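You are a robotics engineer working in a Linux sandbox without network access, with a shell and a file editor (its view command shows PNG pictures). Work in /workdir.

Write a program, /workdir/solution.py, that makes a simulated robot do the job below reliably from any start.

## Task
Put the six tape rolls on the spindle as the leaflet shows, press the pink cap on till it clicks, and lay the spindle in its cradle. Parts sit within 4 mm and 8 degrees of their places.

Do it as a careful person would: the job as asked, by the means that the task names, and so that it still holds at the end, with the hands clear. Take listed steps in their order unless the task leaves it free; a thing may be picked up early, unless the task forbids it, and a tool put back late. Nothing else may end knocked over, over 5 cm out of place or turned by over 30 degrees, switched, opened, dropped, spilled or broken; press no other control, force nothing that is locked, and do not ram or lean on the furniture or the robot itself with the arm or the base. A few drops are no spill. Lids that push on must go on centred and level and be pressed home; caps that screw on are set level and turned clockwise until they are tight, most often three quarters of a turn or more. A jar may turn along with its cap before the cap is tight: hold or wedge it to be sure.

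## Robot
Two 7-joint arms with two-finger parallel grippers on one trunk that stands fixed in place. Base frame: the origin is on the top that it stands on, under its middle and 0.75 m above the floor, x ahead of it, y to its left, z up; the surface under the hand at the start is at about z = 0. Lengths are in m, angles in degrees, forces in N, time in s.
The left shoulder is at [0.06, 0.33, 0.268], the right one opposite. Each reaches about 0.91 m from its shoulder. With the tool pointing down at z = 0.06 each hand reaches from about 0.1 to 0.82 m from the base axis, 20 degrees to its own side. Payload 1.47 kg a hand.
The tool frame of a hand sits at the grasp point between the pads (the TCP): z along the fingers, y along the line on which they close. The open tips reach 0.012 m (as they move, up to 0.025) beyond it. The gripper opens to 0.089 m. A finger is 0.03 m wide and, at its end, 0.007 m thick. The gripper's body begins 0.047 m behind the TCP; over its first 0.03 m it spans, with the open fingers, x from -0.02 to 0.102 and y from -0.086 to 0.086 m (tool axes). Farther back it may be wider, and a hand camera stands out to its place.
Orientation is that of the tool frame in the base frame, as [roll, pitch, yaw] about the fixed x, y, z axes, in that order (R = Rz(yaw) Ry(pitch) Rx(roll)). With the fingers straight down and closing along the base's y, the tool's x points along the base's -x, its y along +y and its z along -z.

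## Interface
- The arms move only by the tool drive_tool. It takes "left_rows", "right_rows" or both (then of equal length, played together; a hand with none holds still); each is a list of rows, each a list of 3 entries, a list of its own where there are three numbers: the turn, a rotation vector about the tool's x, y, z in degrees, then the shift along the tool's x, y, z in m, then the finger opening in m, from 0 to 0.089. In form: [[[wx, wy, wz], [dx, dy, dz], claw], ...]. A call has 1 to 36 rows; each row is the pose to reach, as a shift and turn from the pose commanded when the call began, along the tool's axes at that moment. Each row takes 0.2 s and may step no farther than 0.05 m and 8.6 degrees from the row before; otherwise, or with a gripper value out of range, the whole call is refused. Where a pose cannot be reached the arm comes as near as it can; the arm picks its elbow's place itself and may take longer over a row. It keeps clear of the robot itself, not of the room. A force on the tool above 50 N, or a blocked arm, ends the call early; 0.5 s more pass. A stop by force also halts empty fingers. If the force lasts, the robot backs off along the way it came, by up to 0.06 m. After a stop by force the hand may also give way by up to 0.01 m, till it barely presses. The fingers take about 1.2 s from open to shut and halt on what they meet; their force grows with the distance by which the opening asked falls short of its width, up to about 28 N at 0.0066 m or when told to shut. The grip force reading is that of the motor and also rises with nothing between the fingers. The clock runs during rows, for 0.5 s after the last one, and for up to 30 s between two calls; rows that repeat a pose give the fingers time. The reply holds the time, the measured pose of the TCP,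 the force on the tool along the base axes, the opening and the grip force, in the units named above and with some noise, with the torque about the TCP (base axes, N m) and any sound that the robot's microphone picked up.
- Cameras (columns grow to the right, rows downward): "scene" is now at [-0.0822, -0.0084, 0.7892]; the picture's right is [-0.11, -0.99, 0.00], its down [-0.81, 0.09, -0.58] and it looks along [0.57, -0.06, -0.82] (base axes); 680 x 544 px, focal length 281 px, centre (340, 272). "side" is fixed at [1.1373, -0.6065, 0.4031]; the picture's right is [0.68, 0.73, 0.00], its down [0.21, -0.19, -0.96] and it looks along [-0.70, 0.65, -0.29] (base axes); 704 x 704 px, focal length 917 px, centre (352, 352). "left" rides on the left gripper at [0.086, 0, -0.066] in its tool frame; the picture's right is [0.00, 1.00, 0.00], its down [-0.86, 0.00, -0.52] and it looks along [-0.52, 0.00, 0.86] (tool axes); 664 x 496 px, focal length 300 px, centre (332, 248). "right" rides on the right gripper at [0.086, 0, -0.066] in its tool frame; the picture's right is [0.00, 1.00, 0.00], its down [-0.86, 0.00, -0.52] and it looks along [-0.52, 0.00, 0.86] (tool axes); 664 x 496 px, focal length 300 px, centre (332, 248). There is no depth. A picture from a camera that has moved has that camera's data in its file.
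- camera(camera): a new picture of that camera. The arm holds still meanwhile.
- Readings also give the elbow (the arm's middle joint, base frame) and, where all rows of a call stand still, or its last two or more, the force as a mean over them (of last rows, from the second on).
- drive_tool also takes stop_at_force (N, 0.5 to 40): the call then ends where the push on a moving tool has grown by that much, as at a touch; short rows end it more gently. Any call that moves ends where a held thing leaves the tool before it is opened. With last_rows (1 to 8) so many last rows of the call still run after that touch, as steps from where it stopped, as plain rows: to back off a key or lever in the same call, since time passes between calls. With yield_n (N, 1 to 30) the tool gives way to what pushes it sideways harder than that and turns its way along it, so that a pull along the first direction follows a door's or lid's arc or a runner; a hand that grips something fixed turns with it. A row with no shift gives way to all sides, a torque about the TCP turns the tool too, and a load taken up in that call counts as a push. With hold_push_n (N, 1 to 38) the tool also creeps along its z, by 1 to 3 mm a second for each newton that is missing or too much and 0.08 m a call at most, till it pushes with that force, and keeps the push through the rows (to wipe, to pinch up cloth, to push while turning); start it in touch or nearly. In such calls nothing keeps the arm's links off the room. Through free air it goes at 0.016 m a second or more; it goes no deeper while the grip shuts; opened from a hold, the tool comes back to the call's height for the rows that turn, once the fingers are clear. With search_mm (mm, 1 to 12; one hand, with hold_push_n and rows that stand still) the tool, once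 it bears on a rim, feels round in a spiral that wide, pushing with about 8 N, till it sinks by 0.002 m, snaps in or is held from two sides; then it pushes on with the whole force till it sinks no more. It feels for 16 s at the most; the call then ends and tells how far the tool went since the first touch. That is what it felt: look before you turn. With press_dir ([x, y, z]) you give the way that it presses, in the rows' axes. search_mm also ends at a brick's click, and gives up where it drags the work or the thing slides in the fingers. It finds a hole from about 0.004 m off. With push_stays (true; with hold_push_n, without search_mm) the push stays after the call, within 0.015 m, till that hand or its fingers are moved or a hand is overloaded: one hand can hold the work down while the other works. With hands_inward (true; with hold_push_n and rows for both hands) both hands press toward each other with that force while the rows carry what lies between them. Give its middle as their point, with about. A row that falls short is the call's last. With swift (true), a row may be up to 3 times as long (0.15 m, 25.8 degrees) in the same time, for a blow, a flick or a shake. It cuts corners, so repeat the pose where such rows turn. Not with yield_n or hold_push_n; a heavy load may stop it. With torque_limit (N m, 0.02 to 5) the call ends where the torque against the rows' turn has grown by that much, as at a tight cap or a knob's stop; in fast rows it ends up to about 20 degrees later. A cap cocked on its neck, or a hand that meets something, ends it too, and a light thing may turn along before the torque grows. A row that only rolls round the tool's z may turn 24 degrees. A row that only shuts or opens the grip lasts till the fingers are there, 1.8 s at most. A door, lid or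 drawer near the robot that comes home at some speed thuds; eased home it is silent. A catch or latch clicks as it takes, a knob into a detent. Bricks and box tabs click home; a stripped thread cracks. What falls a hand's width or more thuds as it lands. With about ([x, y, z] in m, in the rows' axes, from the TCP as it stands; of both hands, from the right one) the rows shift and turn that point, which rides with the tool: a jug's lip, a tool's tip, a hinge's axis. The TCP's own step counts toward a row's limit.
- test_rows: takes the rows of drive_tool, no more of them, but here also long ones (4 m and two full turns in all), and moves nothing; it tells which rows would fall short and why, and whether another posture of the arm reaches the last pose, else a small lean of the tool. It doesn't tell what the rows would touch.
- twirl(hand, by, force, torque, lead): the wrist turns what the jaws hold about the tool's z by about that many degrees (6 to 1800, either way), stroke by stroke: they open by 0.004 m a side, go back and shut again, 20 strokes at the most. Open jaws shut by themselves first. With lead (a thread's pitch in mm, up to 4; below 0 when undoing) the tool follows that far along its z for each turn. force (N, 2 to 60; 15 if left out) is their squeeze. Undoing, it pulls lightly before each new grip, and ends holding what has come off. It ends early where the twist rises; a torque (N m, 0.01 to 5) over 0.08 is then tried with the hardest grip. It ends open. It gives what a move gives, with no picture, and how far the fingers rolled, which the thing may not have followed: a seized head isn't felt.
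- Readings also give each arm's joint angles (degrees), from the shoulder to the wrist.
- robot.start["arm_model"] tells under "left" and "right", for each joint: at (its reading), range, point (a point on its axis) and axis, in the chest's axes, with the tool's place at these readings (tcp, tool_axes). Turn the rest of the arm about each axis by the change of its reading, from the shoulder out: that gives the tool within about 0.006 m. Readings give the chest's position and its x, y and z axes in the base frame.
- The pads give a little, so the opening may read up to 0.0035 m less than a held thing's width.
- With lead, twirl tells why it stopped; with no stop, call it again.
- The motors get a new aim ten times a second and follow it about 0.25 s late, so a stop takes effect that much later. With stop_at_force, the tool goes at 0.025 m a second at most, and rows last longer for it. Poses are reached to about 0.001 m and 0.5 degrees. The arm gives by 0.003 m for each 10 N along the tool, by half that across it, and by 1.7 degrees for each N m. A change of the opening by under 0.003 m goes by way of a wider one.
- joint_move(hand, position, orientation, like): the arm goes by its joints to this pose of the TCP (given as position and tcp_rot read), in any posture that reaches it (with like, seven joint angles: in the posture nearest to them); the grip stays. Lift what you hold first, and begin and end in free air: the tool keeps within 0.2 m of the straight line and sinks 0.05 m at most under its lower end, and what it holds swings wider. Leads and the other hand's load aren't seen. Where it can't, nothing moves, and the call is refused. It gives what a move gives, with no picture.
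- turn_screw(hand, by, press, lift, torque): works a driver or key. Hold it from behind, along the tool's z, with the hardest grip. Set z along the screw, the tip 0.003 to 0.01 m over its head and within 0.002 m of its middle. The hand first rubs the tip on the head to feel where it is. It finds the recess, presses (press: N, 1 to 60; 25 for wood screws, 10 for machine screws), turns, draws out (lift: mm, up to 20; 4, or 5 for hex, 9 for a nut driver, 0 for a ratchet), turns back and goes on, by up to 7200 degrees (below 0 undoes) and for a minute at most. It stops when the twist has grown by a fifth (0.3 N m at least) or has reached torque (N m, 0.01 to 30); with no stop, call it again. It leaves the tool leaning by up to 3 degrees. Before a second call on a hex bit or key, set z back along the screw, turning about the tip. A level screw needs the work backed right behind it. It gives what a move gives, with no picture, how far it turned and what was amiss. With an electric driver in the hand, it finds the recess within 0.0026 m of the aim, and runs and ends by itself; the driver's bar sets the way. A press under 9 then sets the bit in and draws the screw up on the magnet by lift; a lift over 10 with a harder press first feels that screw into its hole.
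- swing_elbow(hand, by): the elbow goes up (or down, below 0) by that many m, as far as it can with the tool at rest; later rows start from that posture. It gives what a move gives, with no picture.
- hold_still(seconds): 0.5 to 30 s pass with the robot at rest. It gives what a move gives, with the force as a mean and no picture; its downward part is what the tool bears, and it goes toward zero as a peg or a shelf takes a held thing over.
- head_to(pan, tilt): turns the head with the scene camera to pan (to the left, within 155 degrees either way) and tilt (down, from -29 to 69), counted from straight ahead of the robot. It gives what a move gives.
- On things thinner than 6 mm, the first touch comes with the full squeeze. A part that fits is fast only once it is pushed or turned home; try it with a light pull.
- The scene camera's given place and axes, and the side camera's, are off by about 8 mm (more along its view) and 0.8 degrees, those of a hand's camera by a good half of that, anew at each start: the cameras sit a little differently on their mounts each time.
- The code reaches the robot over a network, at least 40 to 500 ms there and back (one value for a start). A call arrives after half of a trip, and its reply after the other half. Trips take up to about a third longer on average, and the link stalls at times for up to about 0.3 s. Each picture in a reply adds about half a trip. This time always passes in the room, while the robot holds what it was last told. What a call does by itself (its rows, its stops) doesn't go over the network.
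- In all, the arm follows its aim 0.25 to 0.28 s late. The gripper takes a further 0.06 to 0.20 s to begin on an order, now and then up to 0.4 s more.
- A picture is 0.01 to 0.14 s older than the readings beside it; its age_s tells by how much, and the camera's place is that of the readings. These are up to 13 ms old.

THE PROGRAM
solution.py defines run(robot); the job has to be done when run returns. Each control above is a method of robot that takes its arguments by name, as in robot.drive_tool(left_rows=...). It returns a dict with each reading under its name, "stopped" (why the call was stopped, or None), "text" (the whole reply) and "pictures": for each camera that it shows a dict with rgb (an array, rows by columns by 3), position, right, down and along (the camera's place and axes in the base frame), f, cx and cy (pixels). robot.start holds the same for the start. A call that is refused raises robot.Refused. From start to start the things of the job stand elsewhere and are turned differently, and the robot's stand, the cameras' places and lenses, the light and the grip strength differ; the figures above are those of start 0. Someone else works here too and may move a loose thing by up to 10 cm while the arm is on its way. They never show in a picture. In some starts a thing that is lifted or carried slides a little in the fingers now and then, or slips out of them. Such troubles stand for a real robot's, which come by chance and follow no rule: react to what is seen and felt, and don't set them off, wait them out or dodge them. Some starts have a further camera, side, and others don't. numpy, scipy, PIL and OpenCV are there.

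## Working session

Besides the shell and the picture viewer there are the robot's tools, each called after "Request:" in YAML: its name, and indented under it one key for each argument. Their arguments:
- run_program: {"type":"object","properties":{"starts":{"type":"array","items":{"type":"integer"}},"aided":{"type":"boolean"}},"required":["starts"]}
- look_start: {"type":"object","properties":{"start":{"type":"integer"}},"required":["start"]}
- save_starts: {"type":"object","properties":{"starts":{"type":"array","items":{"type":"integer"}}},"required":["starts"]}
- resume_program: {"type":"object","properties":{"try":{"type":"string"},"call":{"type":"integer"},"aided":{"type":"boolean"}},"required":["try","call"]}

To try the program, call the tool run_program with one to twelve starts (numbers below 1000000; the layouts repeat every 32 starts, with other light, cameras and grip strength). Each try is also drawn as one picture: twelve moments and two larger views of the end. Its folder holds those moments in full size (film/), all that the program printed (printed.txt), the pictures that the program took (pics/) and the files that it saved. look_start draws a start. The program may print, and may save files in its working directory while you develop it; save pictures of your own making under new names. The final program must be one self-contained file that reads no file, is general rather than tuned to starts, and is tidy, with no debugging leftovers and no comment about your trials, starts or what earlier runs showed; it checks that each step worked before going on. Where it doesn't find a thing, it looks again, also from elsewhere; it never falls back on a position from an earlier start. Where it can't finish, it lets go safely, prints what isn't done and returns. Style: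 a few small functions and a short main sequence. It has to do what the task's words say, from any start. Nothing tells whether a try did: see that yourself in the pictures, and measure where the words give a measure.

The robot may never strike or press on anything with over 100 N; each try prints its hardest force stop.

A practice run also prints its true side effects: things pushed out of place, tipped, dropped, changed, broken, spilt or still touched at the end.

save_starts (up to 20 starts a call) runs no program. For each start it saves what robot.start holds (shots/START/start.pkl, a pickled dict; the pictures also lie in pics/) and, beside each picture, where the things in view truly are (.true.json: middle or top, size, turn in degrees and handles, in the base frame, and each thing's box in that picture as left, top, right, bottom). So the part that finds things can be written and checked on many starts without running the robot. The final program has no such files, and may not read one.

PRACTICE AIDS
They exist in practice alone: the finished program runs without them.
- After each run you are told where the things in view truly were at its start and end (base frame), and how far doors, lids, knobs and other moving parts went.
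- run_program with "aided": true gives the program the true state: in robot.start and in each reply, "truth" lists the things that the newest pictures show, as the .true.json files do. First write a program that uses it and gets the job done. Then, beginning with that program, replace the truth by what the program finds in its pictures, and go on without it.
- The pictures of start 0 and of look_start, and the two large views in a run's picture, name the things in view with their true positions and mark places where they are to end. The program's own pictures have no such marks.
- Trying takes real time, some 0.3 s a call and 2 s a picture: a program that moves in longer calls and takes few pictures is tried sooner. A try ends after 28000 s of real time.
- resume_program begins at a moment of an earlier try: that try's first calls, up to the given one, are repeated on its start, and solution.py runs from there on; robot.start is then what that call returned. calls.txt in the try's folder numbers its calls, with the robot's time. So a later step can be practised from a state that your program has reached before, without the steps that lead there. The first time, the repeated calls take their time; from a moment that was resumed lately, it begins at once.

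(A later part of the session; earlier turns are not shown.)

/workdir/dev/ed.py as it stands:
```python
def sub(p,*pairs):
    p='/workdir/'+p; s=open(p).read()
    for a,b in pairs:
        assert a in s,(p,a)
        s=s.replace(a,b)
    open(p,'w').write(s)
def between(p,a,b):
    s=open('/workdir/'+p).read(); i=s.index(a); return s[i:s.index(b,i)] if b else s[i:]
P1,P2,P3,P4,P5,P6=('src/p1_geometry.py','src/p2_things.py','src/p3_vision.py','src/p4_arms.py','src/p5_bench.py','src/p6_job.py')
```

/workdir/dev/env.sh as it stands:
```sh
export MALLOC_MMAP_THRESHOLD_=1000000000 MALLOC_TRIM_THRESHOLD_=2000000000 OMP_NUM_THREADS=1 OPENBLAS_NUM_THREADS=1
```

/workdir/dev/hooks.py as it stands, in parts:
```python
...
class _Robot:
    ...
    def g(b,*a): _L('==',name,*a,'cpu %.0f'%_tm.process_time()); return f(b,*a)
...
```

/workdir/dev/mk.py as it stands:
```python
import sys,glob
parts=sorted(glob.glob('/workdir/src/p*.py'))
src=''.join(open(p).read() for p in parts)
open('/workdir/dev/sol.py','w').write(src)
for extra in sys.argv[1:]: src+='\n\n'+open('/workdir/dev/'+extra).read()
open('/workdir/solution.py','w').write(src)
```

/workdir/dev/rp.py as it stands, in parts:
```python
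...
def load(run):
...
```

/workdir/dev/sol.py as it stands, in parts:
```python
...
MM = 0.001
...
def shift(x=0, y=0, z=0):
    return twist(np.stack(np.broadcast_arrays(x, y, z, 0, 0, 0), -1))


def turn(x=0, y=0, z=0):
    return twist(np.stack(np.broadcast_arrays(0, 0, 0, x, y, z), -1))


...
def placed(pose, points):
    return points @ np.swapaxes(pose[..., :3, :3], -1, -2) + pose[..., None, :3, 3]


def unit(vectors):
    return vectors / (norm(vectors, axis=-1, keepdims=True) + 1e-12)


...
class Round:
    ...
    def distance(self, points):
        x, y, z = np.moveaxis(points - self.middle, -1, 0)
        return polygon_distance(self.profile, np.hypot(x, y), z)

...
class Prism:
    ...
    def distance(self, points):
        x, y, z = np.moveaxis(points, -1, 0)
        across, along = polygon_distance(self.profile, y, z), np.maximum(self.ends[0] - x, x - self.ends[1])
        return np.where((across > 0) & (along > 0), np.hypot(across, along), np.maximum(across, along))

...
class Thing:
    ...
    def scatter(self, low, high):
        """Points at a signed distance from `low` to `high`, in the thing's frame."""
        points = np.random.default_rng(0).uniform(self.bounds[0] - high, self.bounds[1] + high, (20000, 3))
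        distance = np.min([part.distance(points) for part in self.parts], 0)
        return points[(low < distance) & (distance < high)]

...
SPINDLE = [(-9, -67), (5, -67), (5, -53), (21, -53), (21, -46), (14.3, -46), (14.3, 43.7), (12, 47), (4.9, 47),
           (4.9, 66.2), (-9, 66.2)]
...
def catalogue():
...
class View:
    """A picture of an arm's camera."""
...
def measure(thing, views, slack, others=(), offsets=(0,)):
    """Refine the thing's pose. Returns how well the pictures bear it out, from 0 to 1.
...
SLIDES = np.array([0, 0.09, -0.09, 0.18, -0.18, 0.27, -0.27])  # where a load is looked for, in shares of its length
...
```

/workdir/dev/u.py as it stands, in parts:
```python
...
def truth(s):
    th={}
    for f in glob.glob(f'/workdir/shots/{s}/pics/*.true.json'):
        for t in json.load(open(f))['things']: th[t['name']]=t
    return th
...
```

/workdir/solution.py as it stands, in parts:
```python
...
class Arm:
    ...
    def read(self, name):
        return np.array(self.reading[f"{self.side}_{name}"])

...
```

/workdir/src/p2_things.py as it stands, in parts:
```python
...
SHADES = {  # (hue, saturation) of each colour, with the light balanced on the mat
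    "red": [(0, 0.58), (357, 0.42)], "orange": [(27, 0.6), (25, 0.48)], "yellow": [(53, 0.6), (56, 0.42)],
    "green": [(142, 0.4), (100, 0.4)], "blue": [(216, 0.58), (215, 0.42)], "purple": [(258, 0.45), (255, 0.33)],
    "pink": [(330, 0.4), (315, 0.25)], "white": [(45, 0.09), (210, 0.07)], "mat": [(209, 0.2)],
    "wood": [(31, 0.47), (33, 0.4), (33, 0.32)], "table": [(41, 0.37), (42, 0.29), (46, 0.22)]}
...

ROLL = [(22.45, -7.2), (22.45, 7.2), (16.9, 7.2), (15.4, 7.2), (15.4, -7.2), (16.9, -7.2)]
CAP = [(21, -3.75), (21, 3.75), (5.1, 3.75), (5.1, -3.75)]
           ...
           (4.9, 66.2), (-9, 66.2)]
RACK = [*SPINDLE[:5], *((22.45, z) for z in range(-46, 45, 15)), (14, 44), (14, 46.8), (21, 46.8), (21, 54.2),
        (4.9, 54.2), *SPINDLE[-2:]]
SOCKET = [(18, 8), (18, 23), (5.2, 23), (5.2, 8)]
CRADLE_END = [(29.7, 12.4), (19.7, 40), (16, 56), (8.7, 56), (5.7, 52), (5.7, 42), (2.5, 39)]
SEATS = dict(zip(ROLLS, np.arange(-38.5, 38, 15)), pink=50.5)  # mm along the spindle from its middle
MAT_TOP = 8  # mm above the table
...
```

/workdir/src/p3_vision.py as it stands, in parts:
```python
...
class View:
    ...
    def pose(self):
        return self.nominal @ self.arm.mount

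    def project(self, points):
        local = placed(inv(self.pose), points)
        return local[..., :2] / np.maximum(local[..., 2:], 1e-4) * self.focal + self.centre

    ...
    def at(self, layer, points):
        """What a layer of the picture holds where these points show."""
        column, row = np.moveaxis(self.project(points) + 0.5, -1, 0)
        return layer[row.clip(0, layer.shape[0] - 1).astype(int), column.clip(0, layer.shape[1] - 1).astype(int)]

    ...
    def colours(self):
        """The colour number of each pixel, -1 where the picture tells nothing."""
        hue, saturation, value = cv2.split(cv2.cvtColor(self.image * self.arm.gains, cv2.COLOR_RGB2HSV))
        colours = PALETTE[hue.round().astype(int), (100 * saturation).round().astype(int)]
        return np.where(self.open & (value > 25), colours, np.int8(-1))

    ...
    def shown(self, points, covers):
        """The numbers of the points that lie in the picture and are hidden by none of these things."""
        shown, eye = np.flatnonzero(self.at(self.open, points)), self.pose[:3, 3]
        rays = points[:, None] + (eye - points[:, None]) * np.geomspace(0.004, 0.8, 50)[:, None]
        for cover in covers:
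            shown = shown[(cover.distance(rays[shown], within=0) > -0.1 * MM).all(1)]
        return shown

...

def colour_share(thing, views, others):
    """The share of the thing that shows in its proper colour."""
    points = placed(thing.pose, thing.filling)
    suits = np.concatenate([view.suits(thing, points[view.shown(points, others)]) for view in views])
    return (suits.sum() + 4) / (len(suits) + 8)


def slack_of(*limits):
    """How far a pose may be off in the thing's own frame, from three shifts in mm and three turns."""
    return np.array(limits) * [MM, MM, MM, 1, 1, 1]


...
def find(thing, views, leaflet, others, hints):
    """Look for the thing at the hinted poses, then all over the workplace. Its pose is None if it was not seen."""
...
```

```bash
cd /workdir/dev && . ./env.sh && cat fit.py; cat ih.py; cat rp.py; grep -n -B6 -A1 -m1 'cradle sup 0.05' ../runs/019_start35/dev.log | cut -c1-150; ls ../runs/019_start35 | head -20
```

```text
# montage of given measure calls: run, call numbers
from rp import *
run=sys.argv[1]; ns=list(map(int,sys.argv[2:]))
arms,V,things,calls=load(run); M=pickle.load(open(f'/workdir/runs/{run}/meas.pkl','rb')); by={t.name:t for t in things.values()}
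ims=[]
for name,vs,p0,slack,others,p1,s,t in M:
    if len(vs)==1 and vs[0] in ns:
        th=by[name]; O=[]
        for n,p in others: by[n].pose=p; O.append(by[n])
        th.pose=p1; m=overlay(th,V[vs[0]],O,500,[p1,p0]); cv2.putText(m,'#%d %s %.2f'%(vs[0],name,s),(3,14),0,.5,(255,0,0),2); ims.append(m)
montage(ims,3 if len(ims)>4 or len(ims)==3 else 2,'/workdir/pics/m.png')
from sol import *
import sol,pickle,time,sys,collections
np.set_printoptions(suppress=True,linewidth=200,precision=1)
class R: pass
D=pickle.load(open('inhand.pkl','rb')); by={t.name:t for t in catalogue().values()}
def view(d):
    v=View.__new__(View); v.arm=R(); v.arm.mount,v.arm.gains=d['mount'],d['gains']; v.focal,v.centre,v.nominal=d['focal'],d['centre'],d['nominal']
    v.image=cv2.GaussianBlur(d['rgb'].astype(np.float32),(0,0),.7); v.rgb=d['rgb']; v.open=np.unpackbits(d['open'])[:496*664].reshape(496,664)>0; return v
def trial(fit,names,amp,reps=1,seed=0,verbose=True):
    g=np.random.default_rng(seed); res=collections.defaultdict(list); t0=time.time()
    for d in D:
        kind='roll' if 'roll' in d['name'] else d['name']
        if kind not in names: continue
        th=by[d['name']]; O=[]
        for n,p in d['others']: by[n].pose=p; O.append(by[n])
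        v=view(d)
        for _ in range(reps):
            a=np.array(amp(kind))*g.uniform(-1,1,3); th.pose=d['p1']@shift(a[0]*MM,0,a[1]*MM)@turn(y=a[2])
            s=fit(th,v,O); e=inv(d['p1'])@th.pose; ok=abs(e[:3,3]).max()<.0013 and norm(e[:2,2])<.05
            res[kind].append((ok,s))
            if not ok and verbose: print('   ',d['run'],d['n'],kind,a,'->',e[:3,3]*1e3,turn_of(e),'s %.2f true %.2f'%(s,d['s']))
    print({k:'%d/%d'%(sum(o for o,s in v),len(v)) for k,v in res.items()},'%.0fs'%(time.time()-t0),flush=True)
AMP=lambda k:(8,25,10) if 'spindle' in k else (8,7,15)
if __name__=='__main__':
    base=lambda th,v,O: measure(th,[v],slack_of(4,.5,4,1,6,0),O)
    trial(base,('spindle','loaded spindle','roll','pink cap'),AMP)
# offline: load calls.pkl -> calibrated arms, views with truth
from sol import *
from u import montage
import pickle,time,sys
np.set_printoptions(suppress=True,linewidth=200,precision=1)
class R: pass
NAMES={'spindle':'tape spindle','rack':'tape spindle','cradle':'wooden cradle','pink':'end cap','mat':'tape board','leaflet':'rack leaflet',**{c:c+' tape roll' for c in ROLLS}}
def load(run):
    st,calls=pickle.load(open(f'/workdir/runs/{run}/calls.pkl','rb')); r=R(); r.start=st
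    arms={h:Arm(r,h,[]) for h in('left','right')}; V={}
    for n,(name,k,rep) in enumerate(calls,1):
        if isinstance(rep,str): continue
        if name=='camera':
            h=k['camera']; v=V[n]=View(arms[h],rep['pictures'][h]); v.tool=arms[h].pose; v.opening=arms[h].opening
            v.truth={t['name']:t for t in rep.get('truth',[])}; v.rgb=rep['pictures'][h]['rgb']
        elif 'left_position' in rep:
            for a in arms.values(): a.reading=rep
    things=catalogue(); calibrate(list(arms.values()),list(V.values())[:12],things['mat'])
    things["socket"].pose = things["mat"].pose @ shift(x=SOCKET_X * MM)
    return arms,V,things,calls
def overlay(th,v,others=(),size=800,poses=None,half=None):
    c=v.project(placed(th.pose,th.corners)); half=half or min(330,np.ptp(c,axis=0).max()*.6); c=c.mean(0); k=size/2/half
    M=np.array([[k,0,(half-c[0])*k],[0,k,(half-c[1])*k]]); m=cv2.warpAffine(v.rgb,M,(size,size),flags=cv2.INTER_CUBIC)
    m=(255*(m/255.)**.7).astype(np.uint8); p0=th.pose
    for th.pose,col in zip(poses or [p0],[(0,255,0),(255,0,0),(0,0,255)]):
        for p in v.project(placed(th.pose,v.contour(th,others)[0])): cv2.circle(m,tuple(np.round(M@[*p,1]).astype(int).tolist()),1,col,-1)
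    th.pose=p0
    return m
326-  #404 897.5 l drive  [395.5  67.3  82.9] w45.7 F [-0.7  0.5  2.9] q [ 26  24 -14 125  62  78  28]  y402 L99  
327-  #405 899.9 l drive {'stop_at_force': 15} [396.2  67.  103.1] w45.7 F [-0.1  0.2 -0.6] q [ 26  21 -15 126  61  79  30]  y408 L102  
328-  #406 902.7 l drive  [396.2  67.  170.1] w45.7 F [ 0.3  0.6 -1.7] q [ 26  12 -15 126  58  82  38]  y427 L107  
329-  #407 904.8 l joint  [359.4 205.8 121. ] w45.7 F [-0.2  0.2 -1.7] q [ 29   4 -17 132  17  74  89] dq1 y444 L110  
330-  #408 907.0 l joint  [398.9 328.8 133.6] w45.7 F [ 0.1  0.6 -0.5] q [ 32  -5 -20 139 -23  65 139] dq1 y467 L115  
331-    M1 loaded spindle sup 0.61 col 0.88 moved [-1.8 -0.  15.7] [-0.   1.1  0. ] err [  6.8 -15.6   0.8] tilt 84.1/84
332:    M1 cradle sup 0.05 col 0.11 moved [ 0.5 -0.5  0. ] [ 0.   0.1 -0.2] err [-0.5  1.4 -0.2] tilt 5.4/5
333-TROUBLE the cradle is not where it should be
calls.pkl
calls.txt
dev.log
film
film.png
fits0.png
fits1.png
fits2.png
fits3.png
fits4.png
meas.pkl
pics
printed.txt
solution.py
```

```bash
cd /workdir/dev && . ./env.sh && python3 fit.py 019_start35 410 497 508 519
```

```text
(no output)
```

View /workdir/pics/m.png

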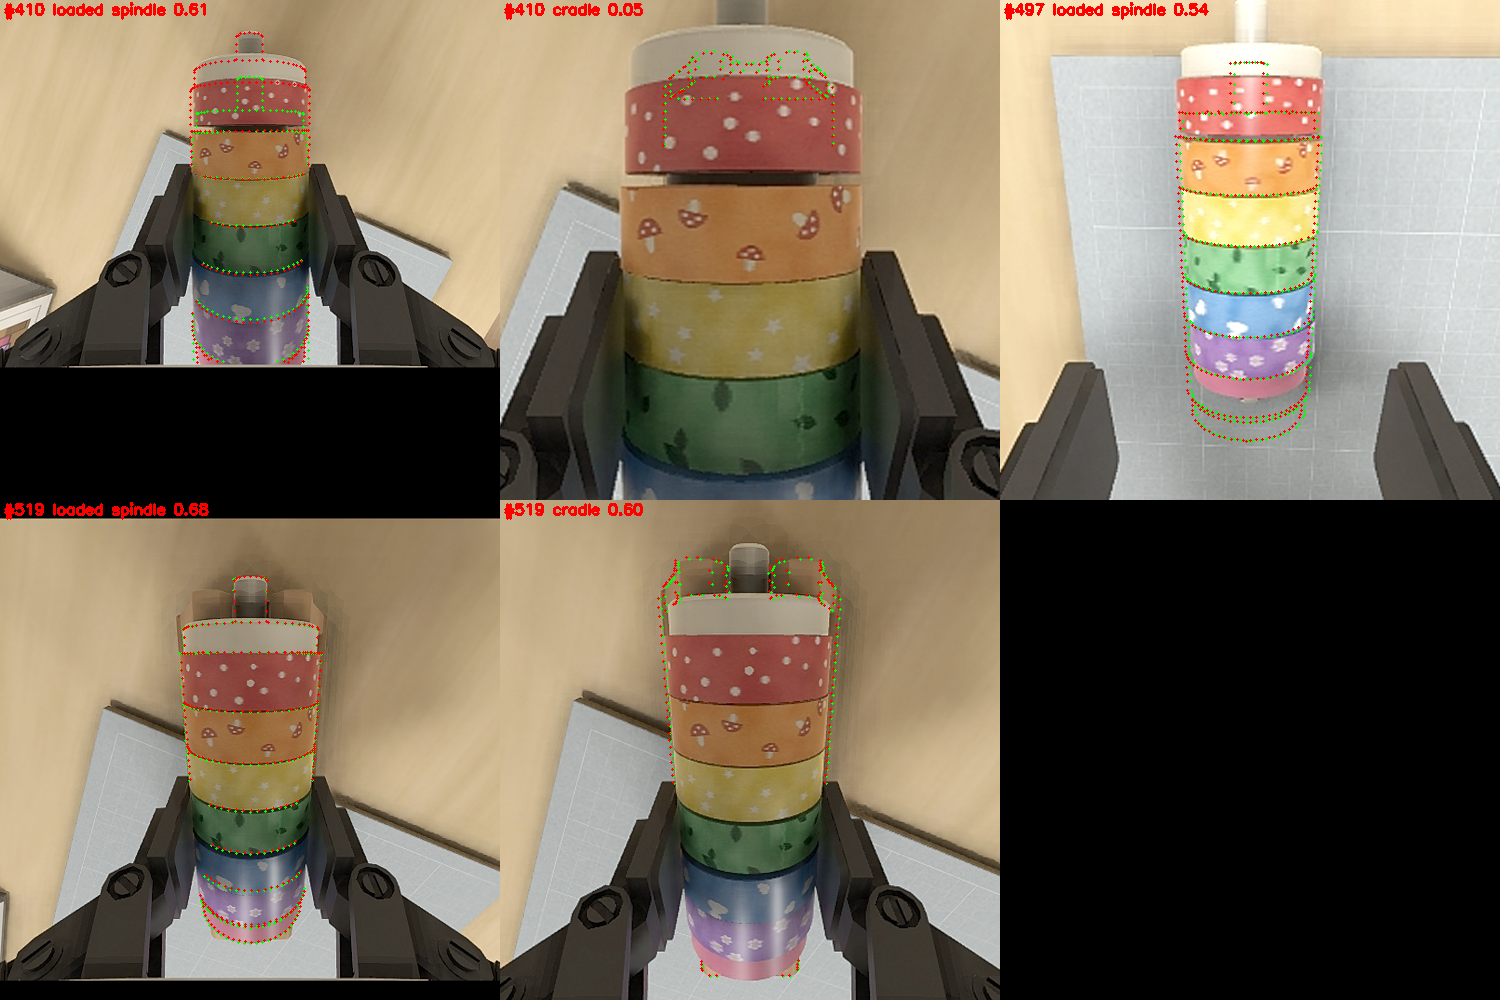

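```bash
cd /workdir/dev && . ./env.sh && cat > cs.py <<'E'
from rp import *
import collections,glob
def skin(th):
    if not hasattr(th,'_sk'): th._sk=th.scatter(0,MM)[:400]
    return th._sk
BANDS={'white':-53.5,**SEATS}
def proper(th,P):
    C=BANDS if th.name=='loaded spindle' else {th.colours[0]:0}
    near=abs(P[:,2:]-np.array(list(C.values()))*MM).argmin(1)
    return np.array([list(SHADES).index(n) for n in C])[near]
def new(th,views,others):
    P=placed(th.pose,skin(th)); pr=proper(th,skin(th))
    s=np.concatenate([(v.at(v.colours,P)==pr)[v.shown(P,[th,*others])] for v in views])
    return (s.sum()+4)/(len(s)+8)
res=collections.defaultdict(list)
for run in sys.argv[1:]:
    arms,V,things,calls=load(run); M=pickle.load(open(f'/workdir/runs/{run}/meas.pkl','rb')); by={t.name:t for t in things.values()}
    for name,vs,p0,slack,others,p1,s,t in M:
        if s<.3: continue
        th=by[name]; O=[]
        for n,p in others: by[n].pose=p; O.append(by[n])
        th.pose=p1; views=[V[n] for n in vs]; a,b=colour_share(th,views,O),new(th,views,O); w=None
        if name=='loaded spindle':
            w=[]
            for z in(-.015,.015): th.pose=p1@shift(z=z); w.append(round(new(th,views,O),2))
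        res[name+('1' if len(vs)==1 else 'N')].append((round(b,2),round(a,2),run[-2:],vs[0],w))
for k,v in sorted(res.items()):
    v.sort(key=lambda x:x[0]); print(k,len(v),'new med %.2f old med %.2f old min %.2f'%(np.median([x[0] for x in v]),np.median([x[1] for x in v]),min(x[1] for x in v)),[tuple(map(float,x[:2]))+x[2:4] for x in v[:3]])
v=res['loaded spindle1']; print([(float(x[0]),*map(float,x[4])) for x in v[:14]]); print('max wrong',sorted(float(max(x[4])) for x in v if x[0]>.35)[-8:])
E
time python3 cs.py 019_start33 019_start35 019_start36 019_start37 019_start40 019_start42 019_start43 019_start45 019_start46 019_start48 019_start49 019_start51 018_start32 018_start38
```

```text
blue roll1 98 new med 0.44 old med 0.64 old min 0.38 [(0.23, 0.7, '46', 198), (0.26, 0.6, '46', 201), (0.28, 0.69, '42', 205)]
blue rollN 15 new med 0.48 old med 0.71 old min 0.67 [(0.23, 0.68, '46', 23), (0.31, 0.71, '42', 11), (0.43, 0.72, '35', 44)]
cradle1 38 new med 0.79 old med 0.87 old min 0.43 [(0.39, 0.43, '42', 317), (0.49, 0.45, '42', 312), (0.53, 0.43, '43', 307)]
cradleN 22 new med 0.82 old med 0.95 old min 0.87 [(0.72, 0.91, '49', 11), (0.75, 0.87, '33', 11), (0.75, 0.9, '42', 38)]
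green roll1 98 new med 0.44 old med 0.65 old min 0.50 [(0.33, 0.69, '32', 172), (0.34, 0.53, '40', 206), (0.35, 0.53, '40', 203)]
green rollN 15 new med 0.39 old med 0.71 old min 0.70 [(0.34, 0.72, '38', 97), (0.35, 0.71, '40', 48), (0.35, 0.73, '38', 23)]
leafletN 22 new med 0.71 old med 0.68 old min 0.64 [(0.66, 0.64, '33', 11), (0.68, 0.65, '35', 329), (0.68, 0.68, '35', 418)]
loaded spindle1 118 new med 0.45 old med 0.90 old min 0.75 [(0.03, 0.9, '42', 321), (0.05, 0.89, '35', 410), (0.05, 0.9, '35', 437)]
orange roll1 98 new med 0.38 old med 0.62 old min 0.50 [(0.23, 0.66, '35', 109), (0.26, 0.69, '36', 112), (0.26, 0.63, '43', 109)]
orange rollN 15 new med 0.27 old med 0.62 old min 0.48 [(0.22, 0.48, '33', 11), (0.23, 0.54, '32', 38), (0.24, 0.56, '37', 32)]
pink cap1 92 new med 0.81 old med 0.97 old min 0.78 [(0.55, 0.95, '32', 318), (0.56, 0.95, '51', 261), (0.57, 0.98, '43', 256)]
pink capN 19 new med 0.84 old med 0.99 old min 0.96 [(0.65, 0.96, '43', 44), (0.66, 0.99, '32', 302), (0.69, 0.98, '51', 32)]
purple roll1 101 new med 0.42 old med 0.63 old min 0.44 [(0.27, 0.7, '35', 227), (0.28, 0.79, '37', 227), (0.29, 0.72, '43', 227)]
purple rollN 15 new med 0.44 old med 0.70 old min 0.66 [(0.3, 0.69, '46', 11), (0.31, 0.69, '43', 32), (0.39, 0.7, '35', 44)]
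red roll1 98 new med 0.41 old med 0.64 old min 0.50 [(0.27, 0.76, '35', 80), (0.27, 0.65, '42', 88), (0.29, 0.74, '37', 80)]
red rollN 15 new med 0.37 old med 0.71 old min 0.66 [(0.28, 0.68, '35', 32), (0.33, 0.71, '46', 23), (0.33, 0.72, '49', 44)]
socket1 14 new med 0.51 old med 0.93 old min 0.76 [(0.47, 0.81, '51', 64), (0.47, 0.76, '38', 141), (0.48, 0.95, '36', 64)]
spindle1 393 new med 0.78 old med 0.90 old min 0.22 [(0.23, 0.26, '48', 336), (0.31, 0.22, '33', 160), (0.31, 0.32, '33', 279)]
spindleN 19 new med 0.82 old med 0.94 old min 0.86 [(0.67, 0.88, '40', 44), (0.71, 0.9, '48', 17), (0.72, 0.89, '33', 32)]
yellow roll1 101 new med 0.38 old med 0.62 old min 0.43 [(0.22, 0.89, '46', 165), (0.23, 0.63, '40', 160), (0.26, 0.67, '45', 143)]
yellow rollN 15 new med 0.37 old med 0.65 old min 0.53 [(0.26, 0.53, '33', 20), (0.29, 0.65, '40', 17), (0.3, 0.61, '45', 27)]
[(0.03, 0.12, 0.12), (0.05, 0.68, 0.04), (0.05, 0.66, 0.04), (0.05, 0.64, 0.04), (0.05, 0.67, 0.02), (0.05, 0.67, 0.02), (0.05, 0.11, 0.11), (0.05, 0.13, 0.1), (0.06, 0.67, 0.02), (0.07, 0.12, 0.12), (0.07, 0.14, 0.11), (0.07, 0.09, 0.1), (0.07, 0.12, 0.11), (0.08, 0.14, 0.12)]
max wrong [0.3, 0.31, 0.32, 0.33, 0.35, 0.48, 0.5, 0.61]
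real	3m27.073s
user	1m36.509s
sys	1m39.642s
```

```bash
cd /workdir/dev && . ./env.sh && python3 - <<'E'
from ed import *
sub(P3,(between(P3,'def colour_share','def slack_of'),'''def band_toward(eye, thing, points):
    """Which of the thing's colours covers each of these inner points. Several lie in bands along z, like the rolls."""
    for _ in range(8):
        points = points + unit(points - eye) * np.minimum(thing.distance(points), 0)[:, None]
    band = placed(inv(thing.pose), points)[:, 2] / (SPACING * MM) + len(thing.colours) / 2
    return band.clip(0, len(thing.colours) - 1).astype(int)


def colour_share(thing, views, others):
    """The share of the thing that shows in its proper colours, whichever way round they run."""
    points, seen, bands = placed(thing.pose, thing.filling), [], []
    for view in views:
        shown = points[view.shown(points, others)]
        seen.extend(view.at(view.colours, shown))
        bands.extend(band_toward(view.pose[:3, 3], thing, shown))
    proper = np.array([list(SHADES).index(name) for name in thing.colours])
    return (max((order[bands] == seen).sum() for order in (proper, proper[::-1])) + 4) / (len(seen) + 8)


'''))
sub(P2,('ROLL = [(22.45','SPACING = 15  # mm from roll to roll on the spindle\nROLL = [(22.45'),('range(-46, 45, 15)','range(-46, 45, SPACING)'),('np.arange(-38.5, 38, 15)','np.arange(-38.5, 38, SPACING)'))
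E
python3 mk.py hooks.py; cat > cs.py <<'E'
from rp import *
import collections,glob
res=[]; bad=[]
for run in sys.argv[1:]:
    arms,V,things,calls=load(run); M=pickle.load(open(f'/workdir/runs/{run}/meas.pkl','rb')); by={t.name:t for t in things.values()}
    for name,vs,p0,slack,others,p1,s,t in M:
        if s<.3 or name!='loaded spindle': continue
        th=by[name]; O=[]
        for n,p in others: by[n].pose=p; O.append(by[n])
        views=[V[n] for n in vs]; w=[]
        for z in(0,-.015,.015): th.pose=p1@shift(z=z); w.append(round(float(colour_share(th,views,O)),2))
        e=(p1[:3,3]-t['centre'])@p1[:3,2]*1e3 if t else 0
        res.append((*w,run[-2:],vs[0],round(e)))
res.sort(); print(len(res),np.median([x[0] for x in res]),res[:20]); print(sorted(max(x[1:3]) for x in res if abs(x[5])<5)[-12:])
th.pose=shift(-3,5,0); print(colour_share(th,views,O))
E
cat env.sh; time python3 cs.py 019_start33 019_start35 019_start36 019_start37 019_start40 019_start42 019_start43 019_start45 019_start46 019_start48 019_start49 019_start51 018_start32 018_start38 017_start39 017_start41 017_start50
```

```text
export MALLOC_MMAP_THRESHOLD_=1000000000 MALLOC_TRIM_THRESHOLD_=2000000000 OMP_NUM_THREADS=1 OPENBLAS_NUM_THREADS=1
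161 0.57 [(0.02, 0.15, 0.12, '41', 590, 31), (0.14, 0.88, 0.01, '41', 561, 16), (0.15, 0.01, 0.87, '41', 561, -14), (0.15, 0.83, 0.01, '41', 584, 16), (0.16, 0.05, 0.36, '33', 313, -3), (0.18, 0.85, 0.04, '35', 503, 17), (0.19, 0.82, 0.03, '35', 410, 17), (0.19, 0.82, 0.03, '35', 497, 17), (0.19, 0.84, 0.04, '35', 437, 17), (0.19, 0.84, 0.04, '35', 465, 17), (0.19, 0.85, 0.02, '35', 500, 17), (0.21, 0.19, 0.31, '33', 305, 0), (0.22, 0.24, 0.23, '45', 308, 1), (0.24, 0.17, 0.28, '45', 316, 0), (0.25, 0.24, 0.3, '33', 308, 0), (0.25, 0.29, 0.28, '40', 332, 0), (0.26, 0.38, 0.21, '49', 310, 0), (0.27, 0.27, 0.3, '42', 317, 1), (0.3, 0.51, 0.22, '42', 296, 0), (0.33, 0.31, 0.37, '42', 312, 0)]
[0.58, 0.59, 0.59, 0.59, 0.6, 0.6, 0.6, 0.6, 0.6, 0.6, 0.62, 0.64]
0.5
real	2m54.990s
user	0m45.345s
sys	1m59.576s
```

```bash
cd /workdir/dev && . ./env.sh && cat > cs2.py <<'E'
from rp import *
run=sys.argv[1]; ns=list(map(int,sys.argv[2:]))
arms,V,things,calls=load(run); M=pickle.load(open(f'/workdir/runs/{run}/meas.pkl','rb')); by={t.name:t for t in things.values()}
C=np.array([(255,0,0),(255,140,0),(255,255,0),(0,200,0),(0,0,255),(140,0,255),(255,100,200),(255,255,255),(120,130,150),(120,70,20),(200,170,110),(0,0,0)],np.uint8)
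ims=[]
for name,vs,p0,slack,others,p1,s,t in M:
    if len(vs)==1 and vs[0] in ns and name=='loaded spindle':
        th=by[name]; th.pose=p1; v=V[vs[0]]; P=placed(p1,th.filling); b=band_toward(v.pose[:3,3],th,P)
        m=v.rgb.copy(); 
        for p,k in zip(v.project(P),b): cv2.circle(m,tuple(p.astype(int).tolist()),3,C[list(SHADES).index(th.colours[k])].tolist(),-1)
        ims+=[m,C[v.colours]]
cv2.imwrite('/workdir/pics/m.png',np.vstack([np.hstack(ims[i:i+2]) for i in range(0,len(ims),2)])[...,::-1])
E
python3 cs2.py 019_start33 305 313
```

```text
(no output)
```

View /workdir/pics/m.png

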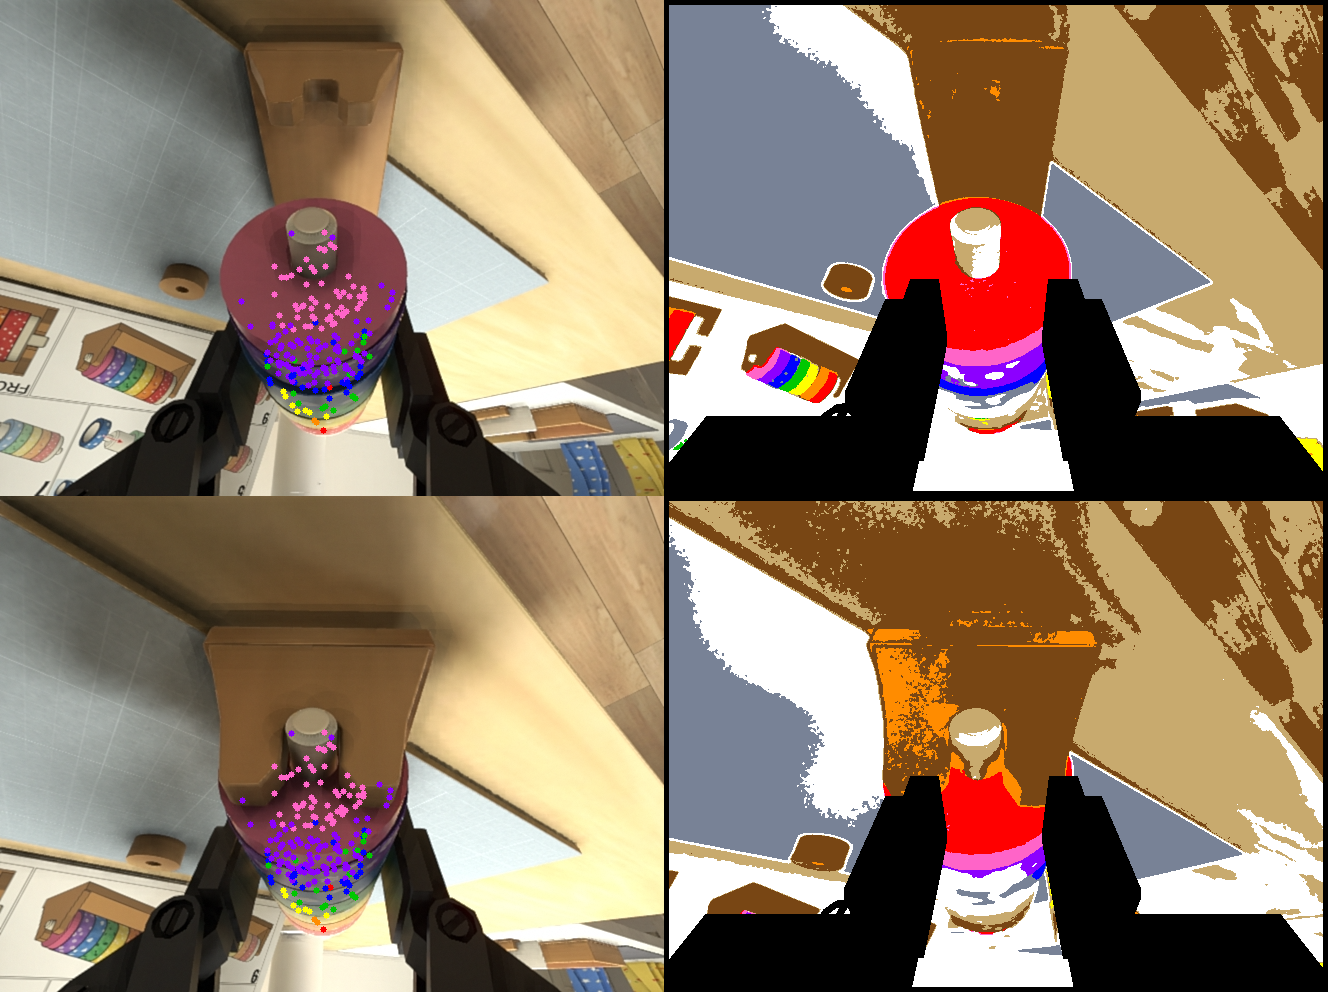

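```bash
cd /workdir/dev && . ./env.sh && python3 - <<'E'
from ed import *
open('band.txt','w').write(between(P3,'def band_toward','def slack_of'))
sub(P3,(between(P3,'def band_toward','def slack_of'),'''def colour_share(thing, views, others):
    """The share of the thing that shows in its proper colour."""
    points = placed(thing.pose, thing.filling)
    suits = np.concatenate([view.suits(thing, points[view.shown(points, others)]) for view in views])
    return (suits.sum() + 4) / (len(suits) + 8)


'''))
sub(P2,('SPACING = 15  # mm from roll to roll on the spindle\n',''),('SPACING','15'))
E
python3 mk.py hooks.py; cat > mkrack.py <<'E'
from rp import *
import os
run=sys.argv[1]; D=[]
arms,V,things,calls=load(run); M=pickle.load(open(f'/workdir/runs/{run}/meas.pkl','rb'))
for name,vs,p0,slack,others,p1,s,t in M:
    if name=='loaded spindle' and len(vs)==1 and t:
        v=V[vs[0]]; D.append(dict(run=run,n=vs[0],name=name,p0=p0,p1=p1,slack=slack,others=others,s=s,t=t,mount=v.arm.mount,gains=v.arm.gains,focal=v.focal,centre=v.centre,nominal=v.nominal,rgb=v.rgb,open=np.packbits(v.open)))
os.makedirs('rack',exist_ok=True); pickle.dump(D,open(f'rack/{run}.pkl','wb'))
E
time (ls ../runs | grep -E '^01[34789]_' | xargs -P2 -n1 python3 mkrack.py); ls rack | wc -l; du -sh rack
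```

```text
40
289M	rack
real	3m45.795s
user	1m41.374s
sys	5m25.404s
```

```bash
cd /workdir/dev && . ./env.sh && cat > rk.py <<'E'
from sol import *
import sol,pickle,time,sys,glob
np.set_printoptions(suppress=True,linewidth=200,precision=1)
class R: pass
def view(d):
    v=View.__new__(View); v.arm=R(); v.arm.mount,v.arm.gains=d['mount'],d['gains']; v.focal,v.centre,v.nominal=d['focal'],d['centre'],d['nominal']
    v.image=cv2.GaussianBlur(d['rgb'].astype(np.float32),(0,0),.7); v.rgb=d['rgb']; v.open=np.unpackbits(d['open'])[:496*664].reshape(496,664)>0; return v
var=sys.argv[1]
if var=='plain': sol.RACK=[*SPINDLE[:5],(22.45,-46),(22.45,44),(14,44),(14,46.8),(21,46.8),(21,54.2),(4.9,54.2),*SPINDLE[-2:]]
by={t.name:t for t in catalogue().values()}; th=by['loaded spindle']; g=np.random.default_rng(0); out=[]
for f in sorted(glob.glob('rack/*.pkl')):
    for d in pickle.load(open(f,'rb')):
        O=[]
        for n,p in d['others']: by[n].pose=p; O.append(by[n])
        v=view(d); e=(d['p1'][:3,3]-d['t']['centre'])@d['p1'][:3,2]; good=d['p1']@shift(z=-e*(abs(e)>.005))
        held=d['slack'][0]>.003
        a=g.uniform(-1,1,3)*((3,8,3) if held else (1,1,1)); th.pose=good@shift(a[0]*MM,0,a[1]*MM)@turn(y=a[2])
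        s=measure(th,[v],d['slack'],O,133*SLIDES if held else (0,0,0))
        err=(th.pose[:3,3]-d['t']['centre'])@good[:3,:3]*1e3; ang=np.degrees(np.arccos(min(1,th.pose[:3,2]@good[:3,2])))
        out.append((held,s,*err,ang))
        if abs(err).max()>3 or ang>3 or s<.45: print(var,d['run'],d['n'],held,'s %.2f was %.2f'%(s,d['s']),err,'%.1f'%ang,flush=True)
out=np.array(out)
for h in(1,0):
    o=out[out[:,0]==h]; print(var,h,len(o),'sup %.2f min %.2f'%(np.median(o[:,1]),o[:,1].min()),'err50',np.median(abs(o[:,2:]),0),'err95',np.percentile(abs(o[:,2:]),95,axis=0))
E
time (python3 rk.py now > rk_now.txt & python3 rk.py plain > rk_plain.txt; wait); cat rk_now.txt rk_plain.txt
```

```text
Still running in the background as job /tmp/bash_jobs.1000/bd04dcabaf7b (pid 6260).
```

```bash
cd /workdir/dev; cat rk_now.txt rk_plain.txt
```

```text
now 017_start39 633 True s 0.45 was 0.50 [ 1.5 -1.5 -3.5] 0.6
now 019_start35 437 True s 0.62 was 0.57 [-1.5  0.3 17.1] 0.3
now 1 102 sup 0.61 min 0.45 err50 [0.6 0.5 0.5 0.2] err95 [1.9 1.4 1.6 1.6]
now 0 191 sup 0.70 min 0.50 err50 [0.5 0.6 0.4 0.1] err95 [1.9 1.8 1.3 0.3]
plain 013_start20 271 False s 0.86 was 0.66 [ 0.6 -1.9 -0.3] 3.4
plain 017_start39 628 True s 0.44 was 0.48 [-0.7 -0.9 -1.3] 1.1
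plain 019_start46 299 True s 0.61 was 0.56 [ 3.  -0.4 -0.5] 4.0
plain 1 102 sup 0.65 min 0.44 err50 [0.4 0.5 0.5 0.4] err95 [1.4 1.5 1.5 1.6]
plain 0 191 sup 0.73 min 0.51 err50 [0.5 0.6 0.4 0.1] err95 [1.9 1.9 1.5 1.4]
```

```bash
cd /workdir/dev && . ./env.sh && python3 - <<'E'
from ed import *
sub(P2,(between(P2,'RACK = [','SOCKET = '),'''RACK = [*SPINDLE[:5], (22.45, -46), (22.45, 44), (14, 44), (14, 46.8), (21, 46.8), (21, 54.2), (4.9, 54.2),
        *SPINDLE[-2:]]
'''))
E
python3 mk.py hooks.py; cat > rf.py <<'E'
from rp import *
for run in sys.argv[1:]:
    arms,V,things,calls=load(run); M=pickle.load(open(f'/workdir/runs/{run}/meas.pkl','rb')); by={t.name:t for t in things.values()}
    done=set(); ns=sorted(V)
    for name,vs,p0,slack,others,p1,s,t in M:
        if name=='leaflet': things['leaflet'].pose=p1; allv=vs
        if name=='loaded spindle' and len(vs)>1 and allv[0] not in done:
            done.add(allv[0]); O=[]
            for n,p in others: by[n].pose=p; O.append(by[n])
            th=by[name]; find(th,[V[n] for n in allv],things['leaflet'],O,[])
            tr=[V[n].truth['tape spindle'] for n in allv if 'tape spindle' in V[n].truth][-1]
            print(run,allv[0],len(allv),None if th.pose is None else (th.pose[:3,3]-tr['centre'])*1e3,tr['centre'],tr['tilt'],None if th.pose is None else '%.1f'%np.degrees(np.arccos(th.pose[2,2])),flush=True)
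E
(python3 rf.py 017_start34 017_start39 & python3 rf.py 017_start41 017_start50; wait)
```

```text
017_start41 561 12 [-1.  -0.7 -0.2] [0.359, -0.113, 0.03] 90 90.0
017_start34 588 12 [0.1 1.7 0.5] [0.293, -0.096, 0.022] 90 90.1
017_start34 630 12 [0.1 1.5 0.6] [0.293, -0.096, 0.022] 90 89.9
017_start50 684 12 [-0.3 -1.  -0.3] [0.375, -0.102, 0.03] 90 90.5
017_start34 674 12 [0.3 1.4 0.3] [0.293, -0.096, 0.022] 90 89.9
017_start34 716 12 [0.2 1.4 0.6] [0.293, -0.096, 0.022] 90 90.0
017_start34 760 12 [0.  1.5 0.4] [0.293, -0.096, 0.022] 90 89.9
017_start34 804 12 [0.3 1.6 0.4] [0.293, -0.096, 0.022] 90 90.1
017_start39 574 12 [ 1.6  0.4 -0.1] [0.407, -0.132, 0.03] 90 89.8
```

```bash
cd /workdir/dev && python3 mk.py hooks.py && grep -n -A2 '^RACK' ../solution.py && grep -n -A6 '^def colour_share' ../solution.py; grep -c SPACING ../solution.py; awk 'length>120{print FILENAME": "FNR": "length}' ../src/p*.py; python3 -c "import ast;ast.parse(open('../solution.py').read());print('ok')"; ls ../runs | tail -3
```

```text
173:RACK = [*SPINDLE[:5], (22.45, -46), (22.45, 44), (14, 44), (14, 46.8), (21, 46.8), (21, 54.2), (4.9, 54.2),
174-        *SPINDLE[-2:]]
175-SOCKET = [(18, 8), (18, 23), (5.2, 23), (5.2, 8)]
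458:def colour_share(thing, views, others):
459-    """The share of the thing that shows in its proper colour."""
460-    points = placed(thing.pose, thing.filling)
461-    suits = np.concatenate([view.suits(thing, points[view.shown(points, others)]) for view in views])
462-    return (suits.sum() + 4) / (len(suits) + 8)
463-
464-
0
ok
019_start48
019_start49
019_start51
```

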